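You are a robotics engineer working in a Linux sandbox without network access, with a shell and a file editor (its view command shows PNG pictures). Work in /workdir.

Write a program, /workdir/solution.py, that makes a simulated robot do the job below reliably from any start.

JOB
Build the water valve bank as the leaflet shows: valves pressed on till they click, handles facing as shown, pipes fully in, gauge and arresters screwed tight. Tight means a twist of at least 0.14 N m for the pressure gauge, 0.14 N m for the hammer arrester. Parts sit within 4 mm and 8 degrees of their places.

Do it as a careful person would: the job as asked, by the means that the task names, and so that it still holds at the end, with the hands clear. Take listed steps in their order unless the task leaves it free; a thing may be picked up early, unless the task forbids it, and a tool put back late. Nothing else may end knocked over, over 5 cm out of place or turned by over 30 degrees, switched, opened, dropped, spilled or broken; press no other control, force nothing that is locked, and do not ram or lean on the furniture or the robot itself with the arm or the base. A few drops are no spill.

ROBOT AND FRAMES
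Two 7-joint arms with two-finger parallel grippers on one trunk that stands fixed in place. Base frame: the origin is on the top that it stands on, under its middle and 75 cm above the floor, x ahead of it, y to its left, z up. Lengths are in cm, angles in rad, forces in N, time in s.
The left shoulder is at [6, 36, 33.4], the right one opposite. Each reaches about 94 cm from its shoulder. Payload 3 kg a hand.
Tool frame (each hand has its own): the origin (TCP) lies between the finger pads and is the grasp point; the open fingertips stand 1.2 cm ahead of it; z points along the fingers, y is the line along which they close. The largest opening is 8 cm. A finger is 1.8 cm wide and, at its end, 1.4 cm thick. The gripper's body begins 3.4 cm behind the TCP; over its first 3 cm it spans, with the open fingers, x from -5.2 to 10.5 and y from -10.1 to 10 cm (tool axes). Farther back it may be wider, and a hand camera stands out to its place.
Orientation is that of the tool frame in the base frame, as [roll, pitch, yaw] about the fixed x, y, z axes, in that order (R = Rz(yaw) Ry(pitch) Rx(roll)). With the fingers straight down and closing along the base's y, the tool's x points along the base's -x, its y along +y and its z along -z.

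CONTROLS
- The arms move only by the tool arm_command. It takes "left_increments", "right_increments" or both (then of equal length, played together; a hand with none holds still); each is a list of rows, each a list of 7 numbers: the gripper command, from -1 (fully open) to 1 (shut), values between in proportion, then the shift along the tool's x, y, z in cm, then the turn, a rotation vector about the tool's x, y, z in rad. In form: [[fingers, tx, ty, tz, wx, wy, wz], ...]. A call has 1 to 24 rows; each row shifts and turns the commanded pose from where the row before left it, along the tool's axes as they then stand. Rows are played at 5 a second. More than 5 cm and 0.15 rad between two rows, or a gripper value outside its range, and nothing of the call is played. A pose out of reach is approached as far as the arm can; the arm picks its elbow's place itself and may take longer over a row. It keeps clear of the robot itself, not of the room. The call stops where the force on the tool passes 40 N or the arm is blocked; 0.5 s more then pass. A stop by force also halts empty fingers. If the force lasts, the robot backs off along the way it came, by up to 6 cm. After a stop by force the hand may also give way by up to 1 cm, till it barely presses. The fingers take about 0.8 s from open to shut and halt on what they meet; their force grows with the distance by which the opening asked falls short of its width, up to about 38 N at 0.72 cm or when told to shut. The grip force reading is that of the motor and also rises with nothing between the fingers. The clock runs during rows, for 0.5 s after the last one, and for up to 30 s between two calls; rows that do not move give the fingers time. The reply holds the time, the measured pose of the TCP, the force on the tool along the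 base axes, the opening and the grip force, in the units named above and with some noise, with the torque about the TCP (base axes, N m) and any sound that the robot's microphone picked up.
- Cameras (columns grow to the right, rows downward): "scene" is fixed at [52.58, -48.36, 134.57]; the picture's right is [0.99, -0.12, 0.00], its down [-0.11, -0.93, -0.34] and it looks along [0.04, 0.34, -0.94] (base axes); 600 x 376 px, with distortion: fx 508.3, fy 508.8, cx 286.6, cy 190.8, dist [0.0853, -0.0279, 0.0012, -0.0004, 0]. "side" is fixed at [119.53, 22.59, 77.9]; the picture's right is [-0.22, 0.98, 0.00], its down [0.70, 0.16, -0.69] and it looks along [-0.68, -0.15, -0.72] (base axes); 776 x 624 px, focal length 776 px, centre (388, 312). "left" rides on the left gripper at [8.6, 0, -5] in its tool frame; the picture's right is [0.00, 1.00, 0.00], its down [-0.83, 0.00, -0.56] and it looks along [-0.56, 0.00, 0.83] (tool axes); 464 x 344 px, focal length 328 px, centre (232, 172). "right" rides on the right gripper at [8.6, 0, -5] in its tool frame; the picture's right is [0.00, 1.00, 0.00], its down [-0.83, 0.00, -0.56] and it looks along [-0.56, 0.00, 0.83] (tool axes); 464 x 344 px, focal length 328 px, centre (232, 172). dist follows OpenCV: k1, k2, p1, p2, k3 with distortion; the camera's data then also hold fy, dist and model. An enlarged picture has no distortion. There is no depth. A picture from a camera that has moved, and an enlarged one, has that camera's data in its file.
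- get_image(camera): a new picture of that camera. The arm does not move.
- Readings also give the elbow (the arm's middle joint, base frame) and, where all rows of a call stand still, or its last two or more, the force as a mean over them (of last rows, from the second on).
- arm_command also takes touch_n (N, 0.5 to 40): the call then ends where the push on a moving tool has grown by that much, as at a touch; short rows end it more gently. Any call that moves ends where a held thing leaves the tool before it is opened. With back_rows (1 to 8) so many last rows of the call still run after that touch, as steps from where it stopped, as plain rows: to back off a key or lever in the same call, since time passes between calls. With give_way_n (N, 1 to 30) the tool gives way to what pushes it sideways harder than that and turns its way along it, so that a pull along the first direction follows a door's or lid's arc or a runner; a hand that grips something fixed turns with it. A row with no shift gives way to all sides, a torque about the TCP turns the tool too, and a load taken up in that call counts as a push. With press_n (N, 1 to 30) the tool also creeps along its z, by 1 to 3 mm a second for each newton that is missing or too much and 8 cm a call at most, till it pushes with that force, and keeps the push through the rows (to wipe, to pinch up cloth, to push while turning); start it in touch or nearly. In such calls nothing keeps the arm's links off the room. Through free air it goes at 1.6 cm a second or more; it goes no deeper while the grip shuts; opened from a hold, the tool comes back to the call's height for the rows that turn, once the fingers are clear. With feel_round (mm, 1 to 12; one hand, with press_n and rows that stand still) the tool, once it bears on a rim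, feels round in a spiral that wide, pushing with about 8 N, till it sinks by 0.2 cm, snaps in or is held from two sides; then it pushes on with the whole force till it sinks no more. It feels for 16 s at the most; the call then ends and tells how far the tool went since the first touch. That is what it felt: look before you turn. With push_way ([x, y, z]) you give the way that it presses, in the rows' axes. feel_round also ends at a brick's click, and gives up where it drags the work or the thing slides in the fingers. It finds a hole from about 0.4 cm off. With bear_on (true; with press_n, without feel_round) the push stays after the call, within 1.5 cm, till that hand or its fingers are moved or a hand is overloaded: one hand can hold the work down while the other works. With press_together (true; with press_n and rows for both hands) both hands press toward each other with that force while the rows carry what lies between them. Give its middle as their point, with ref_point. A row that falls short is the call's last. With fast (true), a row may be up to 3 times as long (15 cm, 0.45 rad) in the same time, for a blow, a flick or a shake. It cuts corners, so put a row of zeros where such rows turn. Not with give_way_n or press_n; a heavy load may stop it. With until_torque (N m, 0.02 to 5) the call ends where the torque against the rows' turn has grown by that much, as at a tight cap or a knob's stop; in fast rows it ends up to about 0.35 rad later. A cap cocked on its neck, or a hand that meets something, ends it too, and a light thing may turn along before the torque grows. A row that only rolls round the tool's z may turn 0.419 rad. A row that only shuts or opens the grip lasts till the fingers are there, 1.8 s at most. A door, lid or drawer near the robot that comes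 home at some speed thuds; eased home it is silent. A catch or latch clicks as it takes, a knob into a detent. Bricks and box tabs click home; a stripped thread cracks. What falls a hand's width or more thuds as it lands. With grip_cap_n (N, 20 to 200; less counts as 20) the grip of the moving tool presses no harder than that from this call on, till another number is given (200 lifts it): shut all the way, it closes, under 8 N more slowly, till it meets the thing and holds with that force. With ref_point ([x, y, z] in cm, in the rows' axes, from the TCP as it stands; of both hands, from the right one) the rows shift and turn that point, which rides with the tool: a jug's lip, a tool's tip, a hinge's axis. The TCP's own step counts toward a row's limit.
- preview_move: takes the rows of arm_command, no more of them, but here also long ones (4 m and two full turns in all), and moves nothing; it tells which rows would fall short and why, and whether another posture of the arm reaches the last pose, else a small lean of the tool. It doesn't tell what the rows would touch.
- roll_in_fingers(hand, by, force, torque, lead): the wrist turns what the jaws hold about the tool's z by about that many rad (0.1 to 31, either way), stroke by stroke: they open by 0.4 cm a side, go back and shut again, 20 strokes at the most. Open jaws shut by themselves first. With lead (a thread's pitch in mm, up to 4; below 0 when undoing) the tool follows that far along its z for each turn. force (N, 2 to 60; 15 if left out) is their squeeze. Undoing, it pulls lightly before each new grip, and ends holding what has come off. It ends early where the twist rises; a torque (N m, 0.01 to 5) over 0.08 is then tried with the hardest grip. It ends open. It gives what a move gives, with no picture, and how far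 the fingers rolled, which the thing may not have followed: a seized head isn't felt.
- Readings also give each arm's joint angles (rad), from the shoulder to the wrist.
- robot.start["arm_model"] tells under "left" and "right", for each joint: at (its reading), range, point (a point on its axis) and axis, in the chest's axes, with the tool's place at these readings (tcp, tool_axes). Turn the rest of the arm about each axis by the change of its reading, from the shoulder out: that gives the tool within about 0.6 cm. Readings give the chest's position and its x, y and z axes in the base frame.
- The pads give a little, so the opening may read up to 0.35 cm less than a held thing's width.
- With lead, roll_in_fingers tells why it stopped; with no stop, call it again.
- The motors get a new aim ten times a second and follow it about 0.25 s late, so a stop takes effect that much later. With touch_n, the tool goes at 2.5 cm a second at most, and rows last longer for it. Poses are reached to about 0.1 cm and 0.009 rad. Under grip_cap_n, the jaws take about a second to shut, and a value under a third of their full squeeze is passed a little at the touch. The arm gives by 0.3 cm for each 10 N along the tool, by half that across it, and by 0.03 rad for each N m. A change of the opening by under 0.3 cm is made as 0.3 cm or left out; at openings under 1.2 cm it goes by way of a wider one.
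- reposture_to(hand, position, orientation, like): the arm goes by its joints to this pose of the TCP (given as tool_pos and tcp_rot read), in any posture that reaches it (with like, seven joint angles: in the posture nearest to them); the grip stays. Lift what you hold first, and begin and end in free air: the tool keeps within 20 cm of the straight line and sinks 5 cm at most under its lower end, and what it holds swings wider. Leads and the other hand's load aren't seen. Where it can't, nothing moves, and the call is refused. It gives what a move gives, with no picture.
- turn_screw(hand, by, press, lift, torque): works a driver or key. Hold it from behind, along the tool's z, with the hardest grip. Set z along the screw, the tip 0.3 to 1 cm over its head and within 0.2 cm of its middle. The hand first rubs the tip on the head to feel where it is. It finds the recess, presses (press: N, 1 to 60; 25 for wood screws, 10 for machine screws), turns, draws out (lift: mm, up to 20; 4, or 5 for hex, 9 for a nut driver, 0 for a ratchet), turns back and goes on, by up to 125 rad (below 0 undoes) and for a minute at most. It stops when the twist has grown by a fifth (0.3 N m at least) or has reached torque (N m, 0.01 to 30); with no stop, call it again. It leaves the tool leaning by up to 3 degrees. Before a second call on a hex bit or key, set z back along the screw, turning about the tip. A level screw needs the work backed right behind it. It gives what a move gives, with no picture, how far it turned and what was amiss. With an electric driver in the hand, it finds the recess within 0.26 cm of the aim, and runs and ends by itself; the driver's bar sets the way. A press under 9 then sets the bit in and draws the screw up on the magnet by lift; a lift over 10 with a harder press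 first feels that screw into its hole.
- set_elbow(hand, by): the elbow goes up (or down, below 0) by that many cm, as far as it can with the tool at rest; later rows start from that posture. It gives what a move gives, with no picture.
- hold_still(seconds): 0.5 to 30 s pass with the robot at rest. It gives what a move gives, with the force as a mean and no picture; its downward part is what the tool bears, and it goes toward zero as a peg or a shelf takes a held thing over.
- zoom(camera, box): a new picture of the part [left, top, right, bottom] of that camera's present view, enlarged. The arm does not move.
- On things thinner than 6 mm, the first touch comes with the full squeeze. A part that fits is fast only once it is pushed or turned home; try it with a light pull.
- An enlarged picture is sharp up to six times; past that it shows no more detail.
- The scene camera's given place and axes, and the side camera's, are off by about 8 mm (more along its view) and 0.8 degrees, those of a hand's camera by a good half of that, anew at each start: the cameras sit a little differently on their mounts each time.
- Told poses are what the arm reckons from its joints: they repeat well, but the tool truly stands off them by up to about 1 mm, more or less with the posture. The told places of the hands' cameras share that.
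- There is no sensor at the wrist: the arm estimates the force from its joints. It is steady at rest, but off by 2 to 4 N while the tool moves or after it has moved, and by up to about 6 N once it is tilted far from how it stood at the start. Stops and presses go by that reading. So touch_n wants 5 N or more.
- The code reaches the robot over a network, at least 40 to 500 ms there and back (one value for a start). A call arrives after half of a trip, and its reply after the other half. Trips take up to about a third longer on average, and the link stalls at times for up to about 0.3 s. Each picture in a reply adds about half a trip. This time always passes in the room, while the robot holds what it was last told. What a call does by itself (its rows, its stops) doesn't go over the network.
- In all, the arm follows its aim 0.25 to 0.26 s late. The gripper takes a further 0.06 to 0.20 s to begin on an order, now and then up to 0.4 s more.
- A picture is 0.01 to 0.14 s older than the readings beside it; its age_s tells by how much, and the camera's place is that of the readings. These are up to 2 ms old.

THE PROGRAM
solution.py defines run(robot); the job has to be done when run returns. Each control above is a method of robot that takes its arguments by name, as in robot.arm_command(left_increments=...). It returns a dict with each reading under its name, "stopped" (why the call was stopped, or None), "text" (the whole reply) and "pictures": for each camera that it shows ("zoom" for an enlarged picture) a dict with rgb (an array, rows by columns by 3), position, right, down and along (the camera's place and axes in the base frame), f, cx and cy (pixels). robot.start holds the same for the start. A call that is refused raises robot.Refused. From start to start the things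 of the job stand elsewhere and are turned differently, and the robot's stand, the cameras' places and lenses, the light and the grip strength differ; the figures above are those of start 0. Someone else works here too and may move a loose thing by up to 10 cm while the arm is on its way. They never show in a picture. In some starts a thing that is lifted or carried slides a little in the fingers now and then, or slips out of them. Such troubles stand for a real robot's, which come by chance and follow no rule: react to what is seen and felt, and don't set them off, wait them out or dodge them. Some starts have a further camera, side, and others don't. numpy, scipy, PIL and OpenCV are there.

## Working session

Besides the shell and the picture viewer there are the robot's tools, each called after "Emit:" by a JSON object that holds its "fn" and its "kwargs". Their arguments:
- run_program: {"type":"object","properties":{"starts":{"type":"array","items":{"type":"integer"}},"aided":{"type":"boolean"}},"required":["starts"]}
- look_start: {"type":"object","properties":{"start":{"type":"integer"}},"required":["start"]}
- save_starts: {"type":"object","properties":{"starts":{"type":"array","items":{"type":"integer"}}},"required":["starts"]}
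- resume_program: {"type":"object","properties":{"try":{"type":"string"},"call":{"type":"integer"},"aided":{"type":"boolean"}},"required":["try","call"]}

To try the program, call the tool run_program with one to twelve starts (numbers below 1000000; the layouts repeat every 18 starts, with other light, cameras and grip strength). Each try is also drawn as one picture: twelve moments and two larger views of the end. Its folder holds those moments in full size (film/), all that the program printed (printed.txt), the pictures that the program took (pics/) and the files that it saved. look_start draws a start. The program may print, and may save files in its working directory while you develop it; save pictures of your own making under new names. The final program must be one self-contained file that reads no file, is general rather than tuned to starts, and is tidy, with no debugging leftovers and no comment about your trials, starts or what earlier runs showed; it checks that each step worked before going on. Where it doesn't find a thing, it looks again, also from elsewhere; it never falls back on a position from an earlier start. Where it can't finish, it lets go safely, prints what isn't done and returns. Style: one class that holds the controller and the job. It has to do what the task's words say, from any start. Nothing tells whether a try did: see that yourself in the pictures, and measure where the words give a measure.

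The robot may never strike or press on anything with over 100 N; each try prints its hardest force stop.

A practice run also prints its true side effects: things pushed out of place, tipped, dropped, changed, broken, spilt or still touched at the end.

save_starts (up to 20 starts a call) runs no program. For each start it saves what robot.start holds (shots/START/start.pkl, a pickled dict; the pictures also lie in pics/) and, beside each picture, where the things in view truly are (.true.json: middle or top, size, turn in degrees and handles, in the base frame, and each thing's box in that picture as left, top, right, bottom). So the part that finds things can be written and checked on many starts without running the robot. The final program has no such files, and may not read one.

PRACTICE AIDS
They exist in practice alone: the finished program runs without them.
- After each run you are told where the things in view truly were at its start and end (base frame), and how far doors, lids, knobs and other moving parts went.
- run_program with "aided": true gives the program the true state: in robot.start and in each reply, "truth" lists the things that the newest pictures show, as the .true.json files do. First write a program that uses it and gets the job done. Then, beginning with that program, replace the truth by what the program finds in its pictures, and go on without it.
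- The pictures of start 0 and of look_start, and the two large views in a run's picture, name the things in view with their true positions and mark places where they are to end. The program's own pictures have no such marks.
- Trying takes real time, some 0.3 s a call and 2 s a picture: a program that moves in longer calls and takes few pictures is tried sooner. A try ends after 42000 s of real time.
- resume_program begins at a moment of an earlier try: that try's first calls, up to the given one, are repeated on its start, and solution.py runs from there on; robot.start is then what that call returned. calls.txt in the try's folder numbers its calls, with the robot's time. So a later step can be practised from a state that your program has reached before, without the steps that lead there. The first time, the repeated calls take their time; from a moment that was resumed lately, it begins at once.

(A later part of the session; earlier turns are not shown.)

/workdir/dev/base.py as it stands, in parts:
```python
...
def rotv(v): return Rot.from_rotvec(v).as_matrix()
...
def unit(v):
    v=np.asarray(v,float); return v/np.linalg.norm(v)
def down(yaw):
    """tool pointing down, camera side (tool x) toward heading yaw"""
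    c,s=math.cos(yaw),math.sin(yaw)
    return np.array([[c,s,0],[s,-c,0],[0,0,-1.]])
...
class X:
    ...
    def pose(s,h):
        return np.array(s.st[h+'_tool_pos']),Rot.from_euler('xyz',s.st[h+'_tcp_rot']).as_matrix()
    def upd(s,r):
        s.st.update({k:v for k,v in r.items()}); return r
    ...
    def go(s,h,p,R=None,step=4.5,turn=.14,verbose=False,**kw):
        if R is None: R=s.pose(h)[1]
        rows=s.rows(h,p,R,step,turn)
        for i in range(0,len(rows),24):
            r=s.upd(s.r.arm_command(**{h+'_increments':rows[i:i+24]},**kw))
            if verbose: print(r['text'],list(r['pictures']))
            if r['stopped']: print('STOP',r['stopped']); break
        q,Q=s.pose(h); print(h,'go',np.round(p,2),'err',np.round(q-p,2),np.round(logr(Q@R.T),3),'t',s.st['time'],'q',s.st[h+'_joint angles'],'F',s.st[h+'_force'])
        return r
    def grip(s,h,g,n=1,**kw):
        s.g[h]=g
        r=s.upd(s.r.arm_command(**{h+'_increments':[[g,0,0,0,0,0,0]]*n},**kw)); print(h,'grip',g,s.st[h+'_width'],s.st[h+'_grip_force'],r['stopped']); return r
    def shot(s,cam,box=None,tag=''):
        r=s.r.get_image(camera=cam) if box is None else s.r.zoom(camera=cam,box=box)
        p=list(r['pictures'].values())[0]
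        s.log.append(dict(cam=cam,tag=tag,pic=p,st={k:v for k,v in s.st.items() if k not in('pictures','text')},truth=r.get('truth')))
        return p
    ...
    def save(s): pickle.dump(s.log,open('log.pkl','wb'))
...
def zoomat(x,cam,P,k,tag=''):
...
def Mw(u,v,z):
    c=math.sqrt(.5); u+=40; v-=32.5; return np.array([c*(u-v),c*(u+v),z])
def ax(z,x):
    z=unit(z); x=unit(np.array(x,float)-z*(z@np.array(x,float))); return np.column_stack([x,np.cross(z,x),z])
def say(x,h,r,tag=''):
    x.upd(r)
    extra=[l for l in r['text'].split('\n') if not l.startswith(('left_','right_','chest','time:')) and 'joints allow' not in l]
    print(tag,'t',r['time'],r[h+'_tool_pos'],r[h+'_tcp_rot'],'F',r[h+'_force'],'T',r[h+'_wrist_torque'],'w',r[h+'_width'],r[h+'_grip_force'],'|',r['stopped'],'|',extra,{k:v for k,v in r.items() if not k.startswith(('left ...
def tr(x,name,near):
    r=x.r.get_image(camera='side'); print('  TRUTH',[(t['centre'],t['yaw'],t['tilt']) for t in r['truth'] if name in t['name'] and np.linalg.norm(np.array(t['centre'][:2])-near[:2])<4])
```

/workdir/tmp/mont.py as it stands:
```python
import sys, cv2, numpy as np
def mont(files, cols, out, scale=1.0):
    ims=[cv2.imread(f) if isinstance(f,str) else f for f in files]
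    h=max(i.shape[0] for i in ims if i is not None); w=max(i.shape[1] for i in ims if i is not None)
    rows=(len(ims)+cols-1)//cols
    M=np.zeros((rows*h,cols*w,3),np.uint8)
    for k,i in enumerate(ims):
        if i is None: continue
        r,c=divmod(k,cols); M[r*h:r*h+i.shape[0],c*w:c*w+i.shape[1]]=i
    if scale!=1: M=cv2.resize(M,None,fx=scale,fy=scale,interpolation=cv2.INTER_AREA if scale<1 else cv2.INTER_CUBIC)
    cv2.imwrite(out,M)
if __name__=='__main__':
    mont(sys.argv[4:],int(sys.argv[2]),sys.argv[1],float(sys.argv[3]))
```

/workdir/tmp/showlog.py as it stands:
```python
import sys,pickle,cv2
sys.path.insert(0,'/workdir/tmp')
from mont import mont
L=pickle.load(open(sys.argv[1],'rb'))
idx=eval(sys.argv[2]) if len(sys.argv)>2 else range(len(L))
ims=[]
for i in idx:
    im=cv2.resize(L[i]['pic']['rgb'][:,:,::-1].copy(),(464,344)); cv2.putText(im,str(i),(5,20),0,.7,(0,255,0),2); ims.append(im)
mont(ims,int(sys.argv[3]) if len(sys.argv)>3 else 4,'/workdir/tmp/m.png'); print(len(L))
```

```bash
cd /workdir; head -11 runs/008_start0/printed.txt | cut -c1-150; cat > dev/e6.py <<'E'
def run(robot):
    x=X(robot); h='left'; dst=x.pose(h)[0]
    name='gauge' if dst[2]<12 else 'arrester'
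    def turn(a,n,g=1,**kw):
        r=x.upd(robot.arm_command(left_increments=[[g,0,0,0,0,0,a/n]]*n+[[g,0,0,0,0,0,0]]*3,**kw))
        t=robot.get_image(camera='scene')['truth']
        tz=robot.hold_still(seconds=1.5)['left_wrist_torque'][2]
        print(round(a,3),'yaw',round(math.degrees(r['left_tcp_rot'][2]),1),'Tz',r['left_wrist_torque'][2],tz,[l[:90] for l in r['text'].split('\n') if 'sound' in l or 'crack' in l or 'stopp' in l],[(q['centre'],q['yaw']) for q in t if name in q['name']])
    turn(0,1,-1);turn(0,1,-1);turn(0,1); turn(0,1)
    turn(-.5,5); turn(.9,18,until_torque=.3); turn(0,1,-1); turn(0,1)
    for k in range(8): turn(.03,2)
    turn(0,1,-1)
E
cat dev/base.py dev/e6.py > solution.py
```

```text
  TRUTH [([57.2, 18.1, 11.4], 54.0, 0)]
open t 264.4 [57.21, 18.15, 14.48] [-3.133, -0.005, 1.882] F [-1.5, 0.4, 0.1] T [-0.13, -0.04, 0.03] w 3.81 0.1 | None | [] {}
left grip 1 2.39 38.2 None
grip t 265.5 [57.21, 18.15, 14.48] [-3.133, -0.005, 1.882] F [-1.4, 0.6, 0.1] T [-0.14, -0.02, 0.03] w 2.39 38.2 | None | [] {"left joints allow a tur
-0.04 yaw 110.1 Tz -0.13 F [-1.9, 0.5, -0.3] [] [([57.2, 18.1, 11.4], 57.0)]
-0.04 yaw 112.5 Tz 0.02 F [-2.3, 0.8, 1.0] [] [([57.2, 18.1, 11.4], 59.0)]
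-0.04 yaw 114.5 Tz -0.07 F [-2.4, 1.0, 0.3] [] [([57.2, 18.1, 11.4], 61.0)]
-0.04 yaw 116.9 Tz 0.02 F [-1.4, 1.1, -0.9] [] [([57.2, 18.1, 11.4], 63.0)]
-0.04 yaw 119.2 Tz 0.0 F [0.1, 1.6, -1.5] [] [([57.2, 18.1, 11.4], 65.0)]
-0.04 yaw 121.7 Tz -0.01 F [-0.8, 1.3, -1.0] [] [([57.2, 18.1, 11.4], 68.0)]
-0.04 yaw 123.9 Tz -0.03 F [-2.6, 1.1, -0.9] [] [([57.2, 18.1, 11.4], 70.0)]
```

Emit:
{"fn": "resume_program", "kwargs": {"try": "007_start0", "call": 23, "aided": true}}

```text
start 0: the program ran to its end; ended at 196 s after 51 calls; force stops 0; side effects: none; picture: runs/009_start0/film.png
truly, at the start (base frame, cm): blue pipe middle [73.0, 15.4, 5.9], turned 45.0 degrees; blue pipe middle [80.0, 22.5, 5.9], turned 45.0 degrees; blue pipe middle [72.7, 22.8, 5.9], turned 45.0 degrees; blue pipe middle [76.5, 19.0, 5.9], turned 45.0 degrees; red pipe middle [69.2, 19.2, 5.9], turned 45.0 degrees; red pipe middle [76.2, 26.3, 5.9], turned 45.0 degrees; red pipe middle [81.5, 27.7, 5.9], turned 45.0 degrees; blue valve middle [33.3, -30.2, 1.8], turned -113.0 degrees; blue valve middle [41.6, 15.5, 2.0], turned 54.0 degrees; blue valve middle [26.9, -13.3, 2.0], turned 42.0 degrees; blue valve middle [28.6, -21.4, 2.0], turned 125.0 degrees; red valve middle [21.1, -18.7, 2.0], turned 29.0 degrees; red valve middle [32.1, 4.3, 2.0], turned 132.0 degrees; red valve middle [25.3, -3.1, 2.0], turned 88.0 degrees; pressure gauge middle [71.3, 37.4, 3.3], turned -130.0 degrees; hammer arrester middle [64.5, 23.5, 5.8], turned 45.0 degrees
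truly, at the end (base frame, cm): blue pipe middle [73.0, 15.4, 5.9], turned 45.0 degrees; blue pipe middle [80.0, 22.5, 5.9], turned 45.0 degrees; blue pipe middle [72.7, 22.8, 5.9], turned 45.0 degrees; blue pipe middle [76.5, 18.9, 5.9], turned 45.0 degrees; red pipe middle [69.2, 19.2, 5.9], turned 45.0 degrees; red pipe middle [76.2, 26.3, 5.9], turned 45.0 degrees; red pipe middle [81.5, 27.7, 5.9], turned 45.0 degrees; blue valve middle [33.3, -30.2, 1.8], turned -113.0 degrees; blue valve middle [41.6, 15.5, 2.0], turned 54.0 degrees; blue valve middle [26.9, -13.3, 2.0], turned 42.0 degrees; blue valve middle [28.5, -21.4, 2.0], turned 125.0 degrees; red valve middle [21.1, -18.7, 2.0], turned 29.0 degrees; red valve middle [32.1, 4.3, 2.0], turned 132.0 degrees; red valve middle [25.3, -3.1, 2.0], turned 88.0 degrees; pressure gauge middle [51.7, 12.3, 8.9], turned -85.0 degrees; hammer arrester middle [64.5, 23.5, 5.8], turned 45.0 degrees
0 yaw 52.0 Tz 0.05 0.05 [] [([51.7, 12.3, 8.9], -78.0)]
0 yaw 52.0 Tz 0.05 0.05 [] [([51.7, 12.3, 8.9], -78.0)]
0 yaw 52.0 Tz 0.04 0.02 [] [([51.7, 12.3, 8.9], -78.0)]
0 yaw 52.0 Tz 0.01 -0.02 [] [([51.7, 12.3, 8.9], -78.0)]
-0.5 yaw 80.7 Tz -0.05 -0.09 [] [([51.7, 12.3, 8.9], -49.0)]
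0.9 yaw 51.2 Tz -0.34 -0.34 ['stopped in row 12 (left hand): the torque grew by the amount asked; the commanded pose is '] [([51.7, 12.3, 8.9], -79.0)]
0 yaw 51.5 Tz -0.13 -0.13 [] [([51.7, 12.3, 8.9], -79.0)]
0 yaw 51.4 Tz -0.14 -0.17 [] [([51.7, 12.3, 8.9], -79.0)]
0.03 yaw 50.2 Tz 0.15 0.12 [] [([51.7, 12.3, 8.9], -80.0)]
0.03 yaw 48.6 Tz 0.22 0.19 [] [([51.7, 12.3, 8.9], -81.0)]
0.03 yaw 46.9 Tz 0.22 0.19 [] [([51.7, 12.3, 8.9], -83.0)]
0.03 yaw 45.1 Tz 0.18 0.15 [] [([51.7, 12.3, 8.9], -85.0)]
0.03 yaw 44.6 Tz 0.81 0.81 [] [([51.7, 12.3, 8.9], -85.0)]
0.03 yaw 42.9 Tz 0.79 0.76 [] [([51.7, 12.3, 8.9], -85.0)]
0.03 yaw 40.6 Tz 0.67 0.55 [] [([51.7, 12.3, 8.9], -85.0)]
0.03 yaw 39.3 Tz 0.83 0.76 [] [([51.7, 12.3, 8.9], -85.0)]
0 yaw 37.7 Tz 0.0 0.0 [] [([51.7, 12.3, 8.9], -85.0)]
```

```bash
cd /workdir; cat > dev/e7.py <<'E'
def rep(x,h,p,R,like):
    x.upd(x.r.reposture_to(hand=h,position=[float(v) for v in p],orientation=[float(v) for v in Rot.from_matrix(R).as_euler('xyz')],like=like)); print('rep',x.st['time'],x.st[h+'_joint angles'])
def G(w): return 1-w/4
def run(robot):
    x=X(robot); h='right'
    x.go('left',[58,40,38],down(math.pi))
    R=down(0.); mid=np.array([27.1,4.8,2.4]); p=mid+[1.0,0,0]
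    x.go(h,[45,-5,25],down(math.pi*1.5)); x.go(h,p+[0,0,15],R); x.grip(h,G(5.6)); x.go(h,p+[0,0,5],R); x.shot(h)
    x.go(h,p,R,step=1,touch_n=6); x.shot(h); say(x,h,x.grip(h,1),'grip'); x.shot(h)
    x.go(h,p+[0,0,15],R); say(x,h,robot.hold_still(seconds=1),'lifted'); x.shot(h)
    a=unit([0,1,1.]); d=unit([0,1,-1.]); o=np.array([45,-5,22.]); RA=ax(d,-a)
    x.go(h,o,RA); say(x,h,robot.hold_still(seconds=1),'shown'); x.shot(h)
    # handle along +yA (world -y at pickup), axis 0.7 to the other side
    c,s=math.cos(.3),math.sin(.3); hd=RA@[0,c,s]; axis0=o+RA@[0,-.7,.12]
    xb=RA@[0,math.cos(.3+.4),math.sin(.3+.4)]; RB=ax(-a,xb)
    x.go('left',axis0+a*14,RB); x.grip('left',G(4.0)); x.shot('left')
    x.go('left',axis0+a*7,RB); x.shot('left')
    x.go('left',axis0+a*3.4,RB,step=1,touch_n=6); x.shot('left'); zoomat(x,'scene',o,5)
    say(x,'left',x.grip('left',1),'B grip'); say(x,h,x.grip(h,G(6)),'A open')
    x.go(h,o-d*8,RA); x.go(h,[40,-40,30],down(math.pi*1.5)); x.shot('left')
    h='left'; dst=Mw(-13.5,4.7,6.5)
    R=down(math.radians(315)); R=R@rotv([0,0,.4])
    x.go(h,dst+[0,0,14],R); x.go(h,dst+[0,0,8.4],R); x.go(h,dst+[0,0,8.4],R); x.shot(h); tr(x,'valve',dst)
    say(x,h,robot.arm_command(left_increments=[[1,0,0,.15,0,0,0]]*24,touch_n=5),'touch'); tr(x,'valve',dst)
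    say(x,h,robot.arm_command(left_increments=[[1,0,0,0,0,0,0]]*8,press_n=28,feel_round=3),'feel'); tr(x,'valve',dst)
    say(x,h,robot.arm_command(left_increments=[[1,0,0,0,0,0,0]]*12,press_n=28),'press'); tr(x,'valve',dst)
    say(x,h,robot.arm_command(left_increments=[[1,0,0,-.05,0,0,0]]*10+[[1,0,0,0,0,0,0]]*3,touch_n=6),'pull'); tr(x,'valve',dst)
    x.grip(h,G(4)); x.go(h,dst+[0,0,22]); x.shot(h); tr(x,'valve',dst)
    src=np.array([69.2,19.2,.9]); R=down(math.radians(270))
    x.go(h,src+[0,0,22],R); x.grip(h,G(3)); x.go(h,src+[0,0,13],R); x.go(h,src+[0,0,8.3],R); say(x,h,x.grip(h,1),'pipe grip')
    x.go(h,src+[0,0,23],R); x.shot(h); x.go(h,dst+[0,0,18],R); x.go(h,dst+[0,0,15],R); x.go(h,dst+[0,0,15],R); x.shot(h)
    say(x,h,robot.arm_command(left_increments=[[1,0,0,.15,0,0,0]]*24,touch_n=5),'touch'); tr(x,'pipe',dst)
    say(x,h,robot.arm_command(left_increments=[[1,0,0,0,0,0,0]]*8,press_n=28,feel_round=3),'feel'); tr(x,'pipe',dst)
    say(x,h,robot.arm_command(left_increments=[[1,0,0,0,0,0,0]]*12,press_n=28),'press'); tr(x,'pipe',dst)
    say(x,h,robot.arm_command(left_increments=[[1,0,0,-.05,0,0,0]]*10+[[1,0,0,0,0,0,0]]*3,touch_n=6),'pull'); tr(x,'pipe',dst)
    x.grip(h,G(3)); x.go(h,dst+[0,0,22]); x.shot(h); tr(x,'',dst)
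    x.save()
E
sed -i "s/,{k:v for k,v in r.items() if not k.startswith(('left_','right_','chest','time')) and k not in('text','pictures','stopped','truth')})/)/; s/'|',r\['stopped'\],'|',extra/[e[:150] for e in extra],[k for k in r if 'sound' in k]/" dev/base.py; cat dev/base.py dev/e7.py > solution.py
```

```text
(no output)
```

Emit:
{"fn": "run_program", "kwargs": {"starts": [4], "aided": true}}

```text
start 4: the program ran to its end; ended at 118 s after 69 calls; force stops 0; side effects: none; picture: runs/010_start4/film.png
truly, at the start (base frame, cm): blue pipe middle [73.0, 15.4, 5.9], turned 45.0 degrees; blue pipe middle [80.0, 22.5, 5.9], turned 45.0 degrees; blue pipe middle [72.7, 22.8, 5.9], turned 45.0 degrees; blue pipe middle [76.5, 19.0, 5.9], turned 45.0 degrees; red pipe middle [69.2, 19.2, 5.9], turned 45.0 degrees; red pipe middle [76.2, 26.3, 5.9], turned 45.0 degrees; red pipe middle [81.5, 27.7, 5.9], turned 45.0 degrees; blue valve middle [30.1, -28.1, 2.2], turned 48.0 degrees; blue valve middle [34.0, 10.2, 2.0], turned -174.0 degrees; blue valve middle [13.5, -15.4, 1.7], turned -173.0 degrees; blue valve middle [20.9, -10.9, 2.0], turned 16.0 degrees; red valve middle [28.6, -17.5, 2.0], turned -106.0 degrees; red valve middle [27.1, 4.8, 2.0], turned -90.0 degrees; red valve middle [26.8, -7.1, 3.9], turned 39.0 degrees; pressure gauge middle [72.3, 37.5, 3.3], turned -56.0 degrees; hammer arrester middle [64.5, 23.5, 5.8], turned 45.0 degrees
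truly, at the end (base frame, cm): blue pipe middle [73.0, 15.4, 5.9], turned 45.0 degrees; blue pipe middle [80.0, 22.5, 5.9], turned 45.0 degrees; blue pipe middle [72.7, 22.8, 5.9], turned 45.0 degrees; blue pipe middle [76.5, 19.0, 5.9], turned 45.0 degrees; red pipe middle [38.3, -0.9, 15.2], turned 50.0 degrees; red pipe middle [76.2, 26.3, 5.9], turned 45.0 degrees; red pipe middle [81.5, 27.7, 5.9], turned 45.0 degrees; blue valve middle [30.1, -28.1, 2.2], turned 48.0 degrees; blue valve middle [34.0, 10.2, 2.0], turned -174.0 degrees; blue valve middle [13.5, -15.4, 1.7], turned -173.0 degrees; blue valve middle [20.9, -10.9, 2.0], turned 16.0 degrees; red valve middle [28.6, -17.5, 2.0], turned -106.0 degrees; red valve middle [38.9, -1.5, 9.5], turned 37.0 degrees; red valve middle [26.8, -7.1, 3.9], turned 39.0 degrees; pressure gauge middle [72.3, 37.6, 3.3], turned -56.0 degrees; hammer arrester middle [64.5, 23.5, 5.8], turned 45.0 degrees
o [69.2 19.2 22.9] err [ 0.    0.12 -0.01] [ 0.     0.009 -0.005] t 72.5 q [-1.895, -0.981, 1.813, 1.688, 0.988, 1.314, 1.279] F [-2.2, -2.7, 1.5]
left grip 0.25 2.94 0.0 None
left go [69.2 19.2 13.9] err [0.03 0.03 0.  ] [ 0.005 -0.004  0.005] t 75.2 q [-1.93, -1.08, 1.93, 1.726, 1.098, 1.176, 1.25] F [-2.1, -1.3, -0.2]
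left go [69.2 19.2  9.2] err [ 0.01 -0.07 -0.03] [-0.004 -0.002 -0.003] t 76.5 q [-1.963, -1.134, 2.002, 1.717, 1.159, 1.119, 1.22] F [-0.8, -2.0, 2.8]
left grip 1 1.51 29.8 None
pipe grip t 77.9 [69.2, 19.14, 9.12] [-3.14, -0.004, -1.574] F [0.2, -1.8, 2.3] T [0.16, 0.08, -0.04] w 1.51 29.8 [] []
left go [69.2 19.2 23.9] err [ 0.03 -0.01  0.14] [ 0.     0.004 -0.001] t 79.7 q [-1.887, -0.97, 1.796, 1.681, 0.977, 1.326, 1.288] F [-1.9, -1.7, 0.3]
left go [38.4  -0.92 24.5 ] err [-0.07 -0.06 -0.16] [ 0.003 -0.006  0.002] t 82.9 q [-0.754, -0.986, 1.438, 2.29, 1.033, 1.283, 1.71] F [1.4, -2.2, -0.1]
left go [38.4  -0.92 21.5 ] err [ 0.1  -0.03  0.01] [-0.004  0.009  0.002] t 83.9 q [-0.791, -0.997, 1.506, 2.3, 1.093, 1.251, 1.682] F [-1.1, -1.3, 0.7]
left go [38.4  -0.92 21.5 ] err [ 0.   -0.06  0.02] [ 0.004 -0.004  0.002] t 85.0 q [-0.78, -1.005, 1.504, 2.306, 1.091, 1.244, 1.688] F [-0.2, -2.6, 0.9]
touch t 88.4 [38.41, -0.97, 20.46] [-3.136, -0.002, -1.569] F [-2.2, -0.6, -1.8] T [0.01, -0.1, -0.21] w 1.51 29.5 ["stopped in row 10 (left hand): the force on the tool changed by as much as was asked; the commanded pose now lies on the row's line, as far along as t"] []
  TRUTH [([38.4, -0.9, 17.2], 45.0, 1)]
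feel t 107.8 [38.19, -0.81, 18.33] [-3.131, -0.005, -1.59] F [0.6, -4.9, 9.9] T [-0.09, -0.32, -0.15] w 1.49 29.9 ['the left tool went since the first touch: [-0.24, 0.14, -0.12]'] []
  TRUTH [([38.3, -0.8, 15.2], 48.0, 2)]
press t 111.5 [38.29, -0.79, 18.3] [-3.13, -0.002, -1.571] F [-0.4, -4.0, 27.6] T [0.08, -0.29, -0.14] w 1.49 30.0 [] []
  TRUTH [([38.3, -0.8, 15.2], 49.0, 1)]
pull t 113.3 [38.2, -0.79, 18.3] [-3.124, -0.007, -1.571] F [1.4, -3.9, 2.1] T [0.05, -0.19, -0.07] w 1.49 29.9 ["stopped in row 2 (left hand): the force on the tool changed by as much as was asked; the commanded pose now lies on the row's line, as far along as th"] []
  TRUTH [([38.3, -0.8, 15.2], 50.0, 2)]
left grip 0.25 3.0 0.1 None
left go [38.4  -0.92 28.5 ] err [-0.08  0.04  0.04] [-0.003 -0.002 -0.   ] t 116.6 q [-0.716, -0.941, 1.349, 2.255, 0.942, 1.33, 1.745] F [-1.7, -3.3, -1.3]
  TRUTH [([38.3, -0.9, 15.2], 50.0, 1), ([38.9, -1.5, 9.5], 37.0, 1)]
```

```bash
cd /workdir; d=$(ls -d runs/* | tail -1); grep -v ' go \[' $d/printed.txt | cut -c1-330 ; python3 tmp/showlog.py $d/log.pkl "range(15)" 5
```

```text
right grip -0.3999999999999999 5.59 0.1 None
right grip 1 4.1 29.3 None
grip t 16.2 [28.06, 4.84, 2.34] [-3.14, -0.003, 0.002] F [-0.1, 0.5, 1.2] T [-0.14, -0.02, 0.11] w 4.1 29.3 [] []
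lifted t 20.2 [28.15, 4.75, 17.38] [3.14, 0.005, 0.002] F [-0.2, 1.1, -1.7] T [-0.1, -0.05, 0.06] w 4.1 29.9 [] []
shown t 26.1 [44.93, -4.97, 22.07] [-3.133, 0.787, -1.566] F [-1.3, 1.2, -1.6] T [-0.04, -0.08, -0.02] w 4.1 30.0 [] []
left grip 0.0 4.0 0.0 None
left grip 1 2.59 30.0 None
B grip t 38.0 [45.66, -2.45, 24.37] [-2.49, 0.471, 2.607] F [0.4, -3.5, -1.7] T [0.09, 0.21, -0.14] w 2.59 30.0 [] []
right grip -0.5 6.02 0.1 None
A open t 39.2 [44.95, -4.99, 22.01] [-3.133, 0.787, -1.566] F [-1.6, 0.6, -0.1] T [0.01, -0.12, -0.04] w 6.02 0.1 [] []
  TRUTH [([38.9, -1.3, 12.4], 45.0, 1)]
touch t 55.6 [38.41, -0.94, 13.21] [-3.137, 0.002, -1.188] F [-2.0, -2.6, 0.6] T [0.19, -0.29, 0.08] w 2.59 30.2 ["stopped in row 14 (left hand): the force on the tool changed by as much as was asked; the commanded pose now lies on the row's line, as far along as t"] []
  TRUTH [([38.9, -1.4, 10.7], 43.0, 2)]
feel t 59.6 [38.46, -1.04, 12.06] [-3.138, 0.003, -1.187] F [-1.4, -3.2, 2.4] T [0.18, -0.15, -0.05] w 2.54 30.0 ['the left tool went since the first touch: [0.05, -0.09, -1.0]', 'heard: snap', 'stopped in row 8 (left hand): it sank and bears again, or is held from two sides; the commanded pose is now the measured one'] []
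  TRUTH [([38.9, -1.5, 9.5], 40.0, 1)]
press t 63.4 [38.5, -1.12, 12.03] [-3.14, 0.002, -1.187] F [-8.1, -0.5, 29.2] T [0.2, 0.13, -0.11] w 2.54 30.1 [] []
  TRUTH [([38.9, -1.5, 9.5], 40.0, 0)]
pull t 65.1 [38.49, -1.11, 12.03] [-3.14, 0.002, -1.187] F [0.9, -1.9, 2.2] T [0.06, 0.07, -0.1] w 2.54 30.1 ["stopped in row 2 (left hand): the force on the tool changed by as much as was asked; the commanded pose now lies on the row's line, as far along as th"] []
  TRUTH [([38.9, -1.5, 9.5], 40.0, 0)]
left grip 0.0 3.94 0.1 None
  TRUTH [([38.9, -1.5, 9.5], 40.0, 0)]
left grip 0.25 2.94 0.0 None
left grip 1 1.51 29.8 None
pipe grip t 77.9 [69.2, 19.14, 9.12] [-3.14, -0.004, -1.574] F [0.2, -1.8, 2.3] T [0.16, 0.08, -0.04] w 1.51 29.8 [] []
touch t 88.4 [38.41, -0.97, 20.46] [-3.136, -0.002, -1.569] F [-2.2, -0.6, -1.8] T [0.01, -0.1, -0.21] w 1.51 29.5 ["stopped in row 10 (left hand): the force on the tool changed by as much as was asked; the commanded pose now lies on the row's line, as far along as t"] []
  TRUTH [([38.4, -0.9, 17.2], 45.0, 1)]
feel t 107.8 [38.19, -0.81, 18.33] [-3.131, -0.005, -1.59] F [0.6, -4.9, 9.9] T [-0.09, -0.32, -0.15] w 1.49 29.9 ['the left tool went since the first touch: [-0.24, 0.14, -0.12]'] []
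  TRUTH [([38.3, -0.8, 15.2], 48.0, 2)]
press t 111.5 [38.29, -0.79, 18.3] [-3.13, -0.002, -1.571] F [-0.4, -4.0, 27.6] T [0.08, -0.29, -0.14] w 1.49 30.0 [] []
  TRUTH [([38.3, -0.8, 15.2], 49.0, 1)]
pull t 113.3 [38.2, -0.79, 18.3] [-3.124, -0.007, -1.571] F [1.4, -3.9, 2.1] T [0.05, -0.19, -0.07] w 1.49 29.9 ["stopped in row 2 (left hand): the force on the tool changed by as much as was asked; the commanded pose now lies on the row's line, as far along as th"] []
  TRUTH [([38.3, -0.8, 15.2], 50.0, 2)]
left grip 0.25 3.0 0.1 None
  TRUTH [([38.3, -0.9, 15.2], 50.0, 1), ([38.9, -1.5, 9.5], 37.0, 1)]
15
```

View /workdir/tmp/m.png

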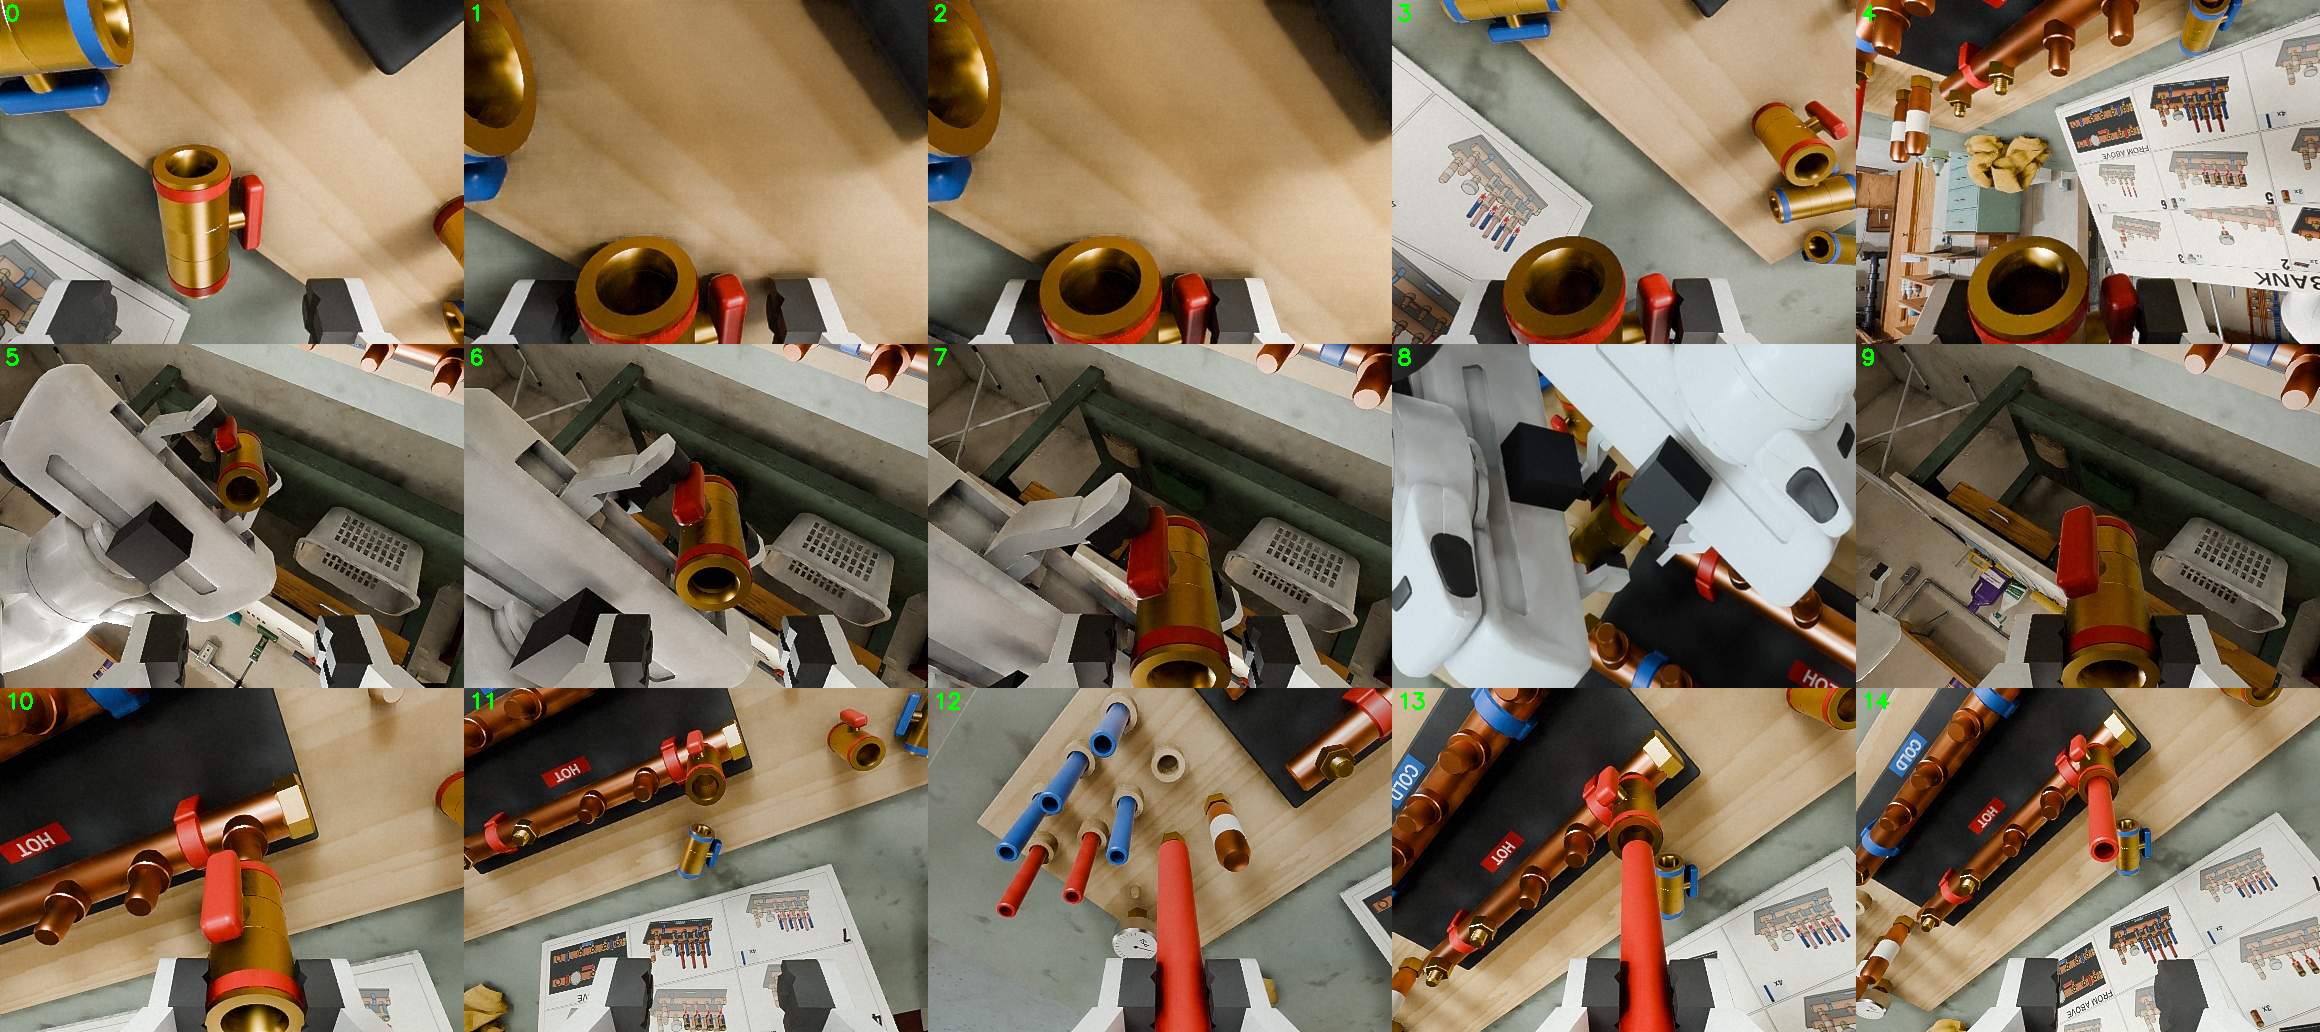

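```bash
cd /workdir && ls -la . src dev tmp runs && cat src/00_head.py src/10_geometry.py
```

```text
.:
total 44
drwxr-xr-x  9 agent agent 4096 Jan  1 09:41 .
drwxr-xr-x 22 root  root  4096 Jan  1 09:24 ..
drwxr-xr-x  2 agent agent 4096 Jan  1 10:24 dev
drwxr-xr-x  2 agent agent 4096 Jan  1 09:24 pics
drwxr-xr-x 11 agent agent 4096 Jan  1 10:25 runs
drwxr-xr-x 20 agent agent 4096 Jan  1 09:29 shots
-rw-r--r--  1 agent agent 6957 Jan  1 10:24 solution.py
drwxr-xr-x  2 agent agent 4096 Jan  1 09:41 src
drwxr-xr-x  3 agent agent 4096 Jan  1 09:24 start0
drwxr-xr-x  2 agent agent 4096 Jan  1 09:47 tmp

dev:
total 48
drwxr-xr-x 2 agent agent 4096 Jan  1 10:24 .
drwxr-xr-x 9 agent agent 4096 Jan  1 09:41 ..
-rw-r--r-- 1 agent agent 4007 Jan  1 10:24 base.py
-rw-r--r-- 1 agent agent 3444 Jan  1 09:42 dimfit.py
-rw-r--r-- 1 agent agent  596 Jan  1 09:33 e1.py
-rw-r--r-- 1 agent agent  739 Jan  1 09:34 e2.py
-rw-r--r-- 1 agent agent 1137 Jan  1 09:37 e3.py
-rw-r--r-- 1 agent agent 1336 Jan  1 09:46 e4.py
-rw-r--r-- 1 agent agent 1322 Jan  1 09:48 e5.py
-rw-r--r-- 1 agent agent  776 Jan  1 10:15 e6.py
-rw-r--r-- 1 agent agent 2950 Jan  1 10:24 e7.py
-rw-r--r-- 1 agent agent  733 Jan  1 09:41 vis.py

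runs:
total 44
drwxr-xr-x 11 agent agent 4096 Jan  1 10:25 .
drwxr-xr-x  9 agent agent 4096 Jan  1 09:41 ..
drwxr-xr-x  4 agent agent 4096 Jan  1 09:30 002_start0
drwxr-xr-x  4 agent agent 4096 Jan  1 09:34 003_start4
drwxr-xr-x  4 agent agent 4096 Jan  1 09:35 004_start4
drwxr-xr-x  4 agent agent 4096 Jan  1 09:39 005_start4
drwxr-xr-x  4 agent agent 4096 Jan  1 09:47 006_start0
drwxr-xr-x  4 agent agent 4096 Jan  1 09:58 007_start0
drwxr-xr-x  4 agent agent 4096 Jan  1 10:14 008_start0
drwxr-xr-x  4 agent agent 4096 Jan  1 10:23 009_start0
drwxr-xr-x  4 agent agent 4096 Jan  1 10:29 010_start4

src:
total 28
drwxr-xr-x 2 agent agent  4096 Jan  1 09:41 .
drwxr-xr-x 9 agent agent  4096 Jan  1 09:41 ..
-rw-r--r-- 1 agent agent   178 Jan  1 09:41 00_head.py
-rw-r--r-- 1 agent agent  3258 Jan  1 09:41 10_geometry.py
-rw-r--r-- 1 agent agent 11907 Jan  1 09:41 30_vision.py

tmp:
total 5824
drwxr-xr-x 2 agent agent    4096 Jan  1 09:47 .
drwxr-xr-x 9 agent agent    4096 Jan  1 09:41 ..
-rw-r--r-- 1 agent agent 4067835 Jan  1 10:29 m.png
-rw-r--r-- 1 agent agent 1829519 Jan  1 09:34 m2.png
-rw-r--r-- 1 agent agent    1177 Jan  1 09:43 man.pkl
-rw-r--r-- 1 agent agent    1211 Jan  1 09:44 man2.pkl
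-rw-r--r-- 1 agent agent     278 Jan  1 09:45 ml.pkl
-rw-r--r-- 1 agent agent     681 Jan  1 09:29 mont.py
-rw-r--r-- 1 agent agent     415 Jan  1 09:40 showlog.py
-rw-r--r-- 1 agent agent    1205 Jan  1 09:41 t1.py
-rw-r--r-- 1 agent agent    2204 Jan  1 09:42 t2.py
-rw-r--r-- 1 agent agent    2256 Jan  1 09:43 t3.py
-rw-r--r-- 1 agent agent    2619 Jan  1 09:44 t4.py
-rw-r--r-- 1 agent agent    2217 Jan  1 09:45 t5.py
-rw-r--r-- 1 agent agent    1684 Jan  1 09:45 t6.py
-rw-r--r-- 1 agent agent     925 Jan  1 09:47 t7.py
-rw-r--r-- 1 agent agent    1198 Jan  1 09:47 t8.py
import itertools
import math
from collections import namedtuple

import cv2
import numpy as np
from scipy.spatial import ConvexHull
from scipy.spatial.transform import Rotation

# ---------------------------------------------------------------- geometry (cm, rad)

X, Y, Z = np.eye(3)


def unit(v):
    v = np.asarray(v, float)
    return v / max(np.linalg.norm(v), 1e-12)


def rot(vector):
    return cv2.Rodrigues(np.array(vector, float))[0]


def rotvec(matrix):
    return Rotation.from_matrix(matrix[:3, :3]).as_rotvec()


def frame(place=(0, 0, 0), axes=None):
    pose = np.eye(4)
    pose[:3, 3] = place
    if axes is not None:
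        pose[:3, :3] = axes
    return pose


def turned(vector):
    return frame(axes=rot(vector))


def shifted(pose, shift):
    return frame(shift) @ pose


def inverse(pose):
    return frame(-pose[:3, 3] @ pose[:3, :3], pose[:3, :3].T)


def apply(pose, points):
    return np.asarray(points, float) @ pose[:3, :3].T + pose[:3, 3]


def nudged(pose, step):
    """The pose after a small shift and turn along its own axes."""
    return pose @ frame(step[:3], rot(step[3:]))


def axes_from(z, x):
    z = unit(z)
    x = unit(x - z * (z @ x))
    return np.column_stack([x, np.cross(z, x), z])


def heading(angle):
    return np.array([math.cos(angle), math.sin(angle), 0.0])


def angle_between(a, b):
    return math.acos(float(np.clip(unit(a) @ unit(b), -1, 1)))


def wrapped(angle):
    return (angle + math.pi) % (2 * math.pi) - math.pi


def gap(a, b):
    """Distance and angle between two poses."""
    return np.linalg.norm(a[:3, 3] - b[:3, 3]), np.linalg.norm(rotvec(a[:3, :3].T @ b[:3, :3]))


def between(a, b, share):
    turn = rotvec(a[:3, :3].T @ b[:3, :3])
    return frame(a[:3, 3] + share * (b[:3, 3] - a[:3, 3]), a[:3, :3] @ rot(share * turn))


# ---------------------------------------------------------------- shapes, made of convex solids

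NOTHING, BLUE, RED, DARK, WHITE, BRASS, COPPER, WOOD, PLAIN = range(9)
Solid = namedtuple("Solid", "tone corners normals offsets middle radius")


def solid(tone, points):
    hull = ConvexHull(points)
    planes = np.unique(hull.equations.round(5), axis=0)
    corners = np.asarray(points, float)[hull.vertices]
    middle = (corners.min(0) + corners.max(0)) / 2
    return Solid(tone, corners, planes[:, :3], -planes[:, 3], middle,
                 np.linalg.norm(corners - middle, axis=1).max())


def block(tone, xs, ys, zs, bevel=0.0):
    low, high = np.array([xs, ys, zs], float).T
    signs = np.array(list(itertools.product((-1, 1), repeat=3)))
    insets = bevel * np.array([[0, 1, 1], [1, 0, 1], [1, 1, 0], [.3, .3, 1], [.3, 1, .3], [1, .3, .3]])
    return solid(tone, np.vstack([(low + high) / 2 + signs * ((high - low) / 2 - i) for i in insets]))


def lathe(tone, profile, at=(0, 0, 0), axis=Z, sides=24, phase=0.0):
    """A convex solid of revolution; the profile lists (height, radius)."""
    angles = phase + np.arange(sides) * 2 * math.pi / sides
    grow = 1.0 if sides == 6 else 2 / (1 + math.cos(math.pi / sides))
    points = np.vstack([np.column_stack([r * grow * np.cos(angles), r * grow * np.sin(angles),
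                                         np.full(sides, h)]) for h, r in profile])
    return solid(tone, apply(frame(at, axes_from(axis, Y if abs(axis[0]) > 0.9 else X)), points))


def rod(tone, low, high, radius, **where):
    return lathe(tone, [(low, radius), (high, radius)], **where)
```

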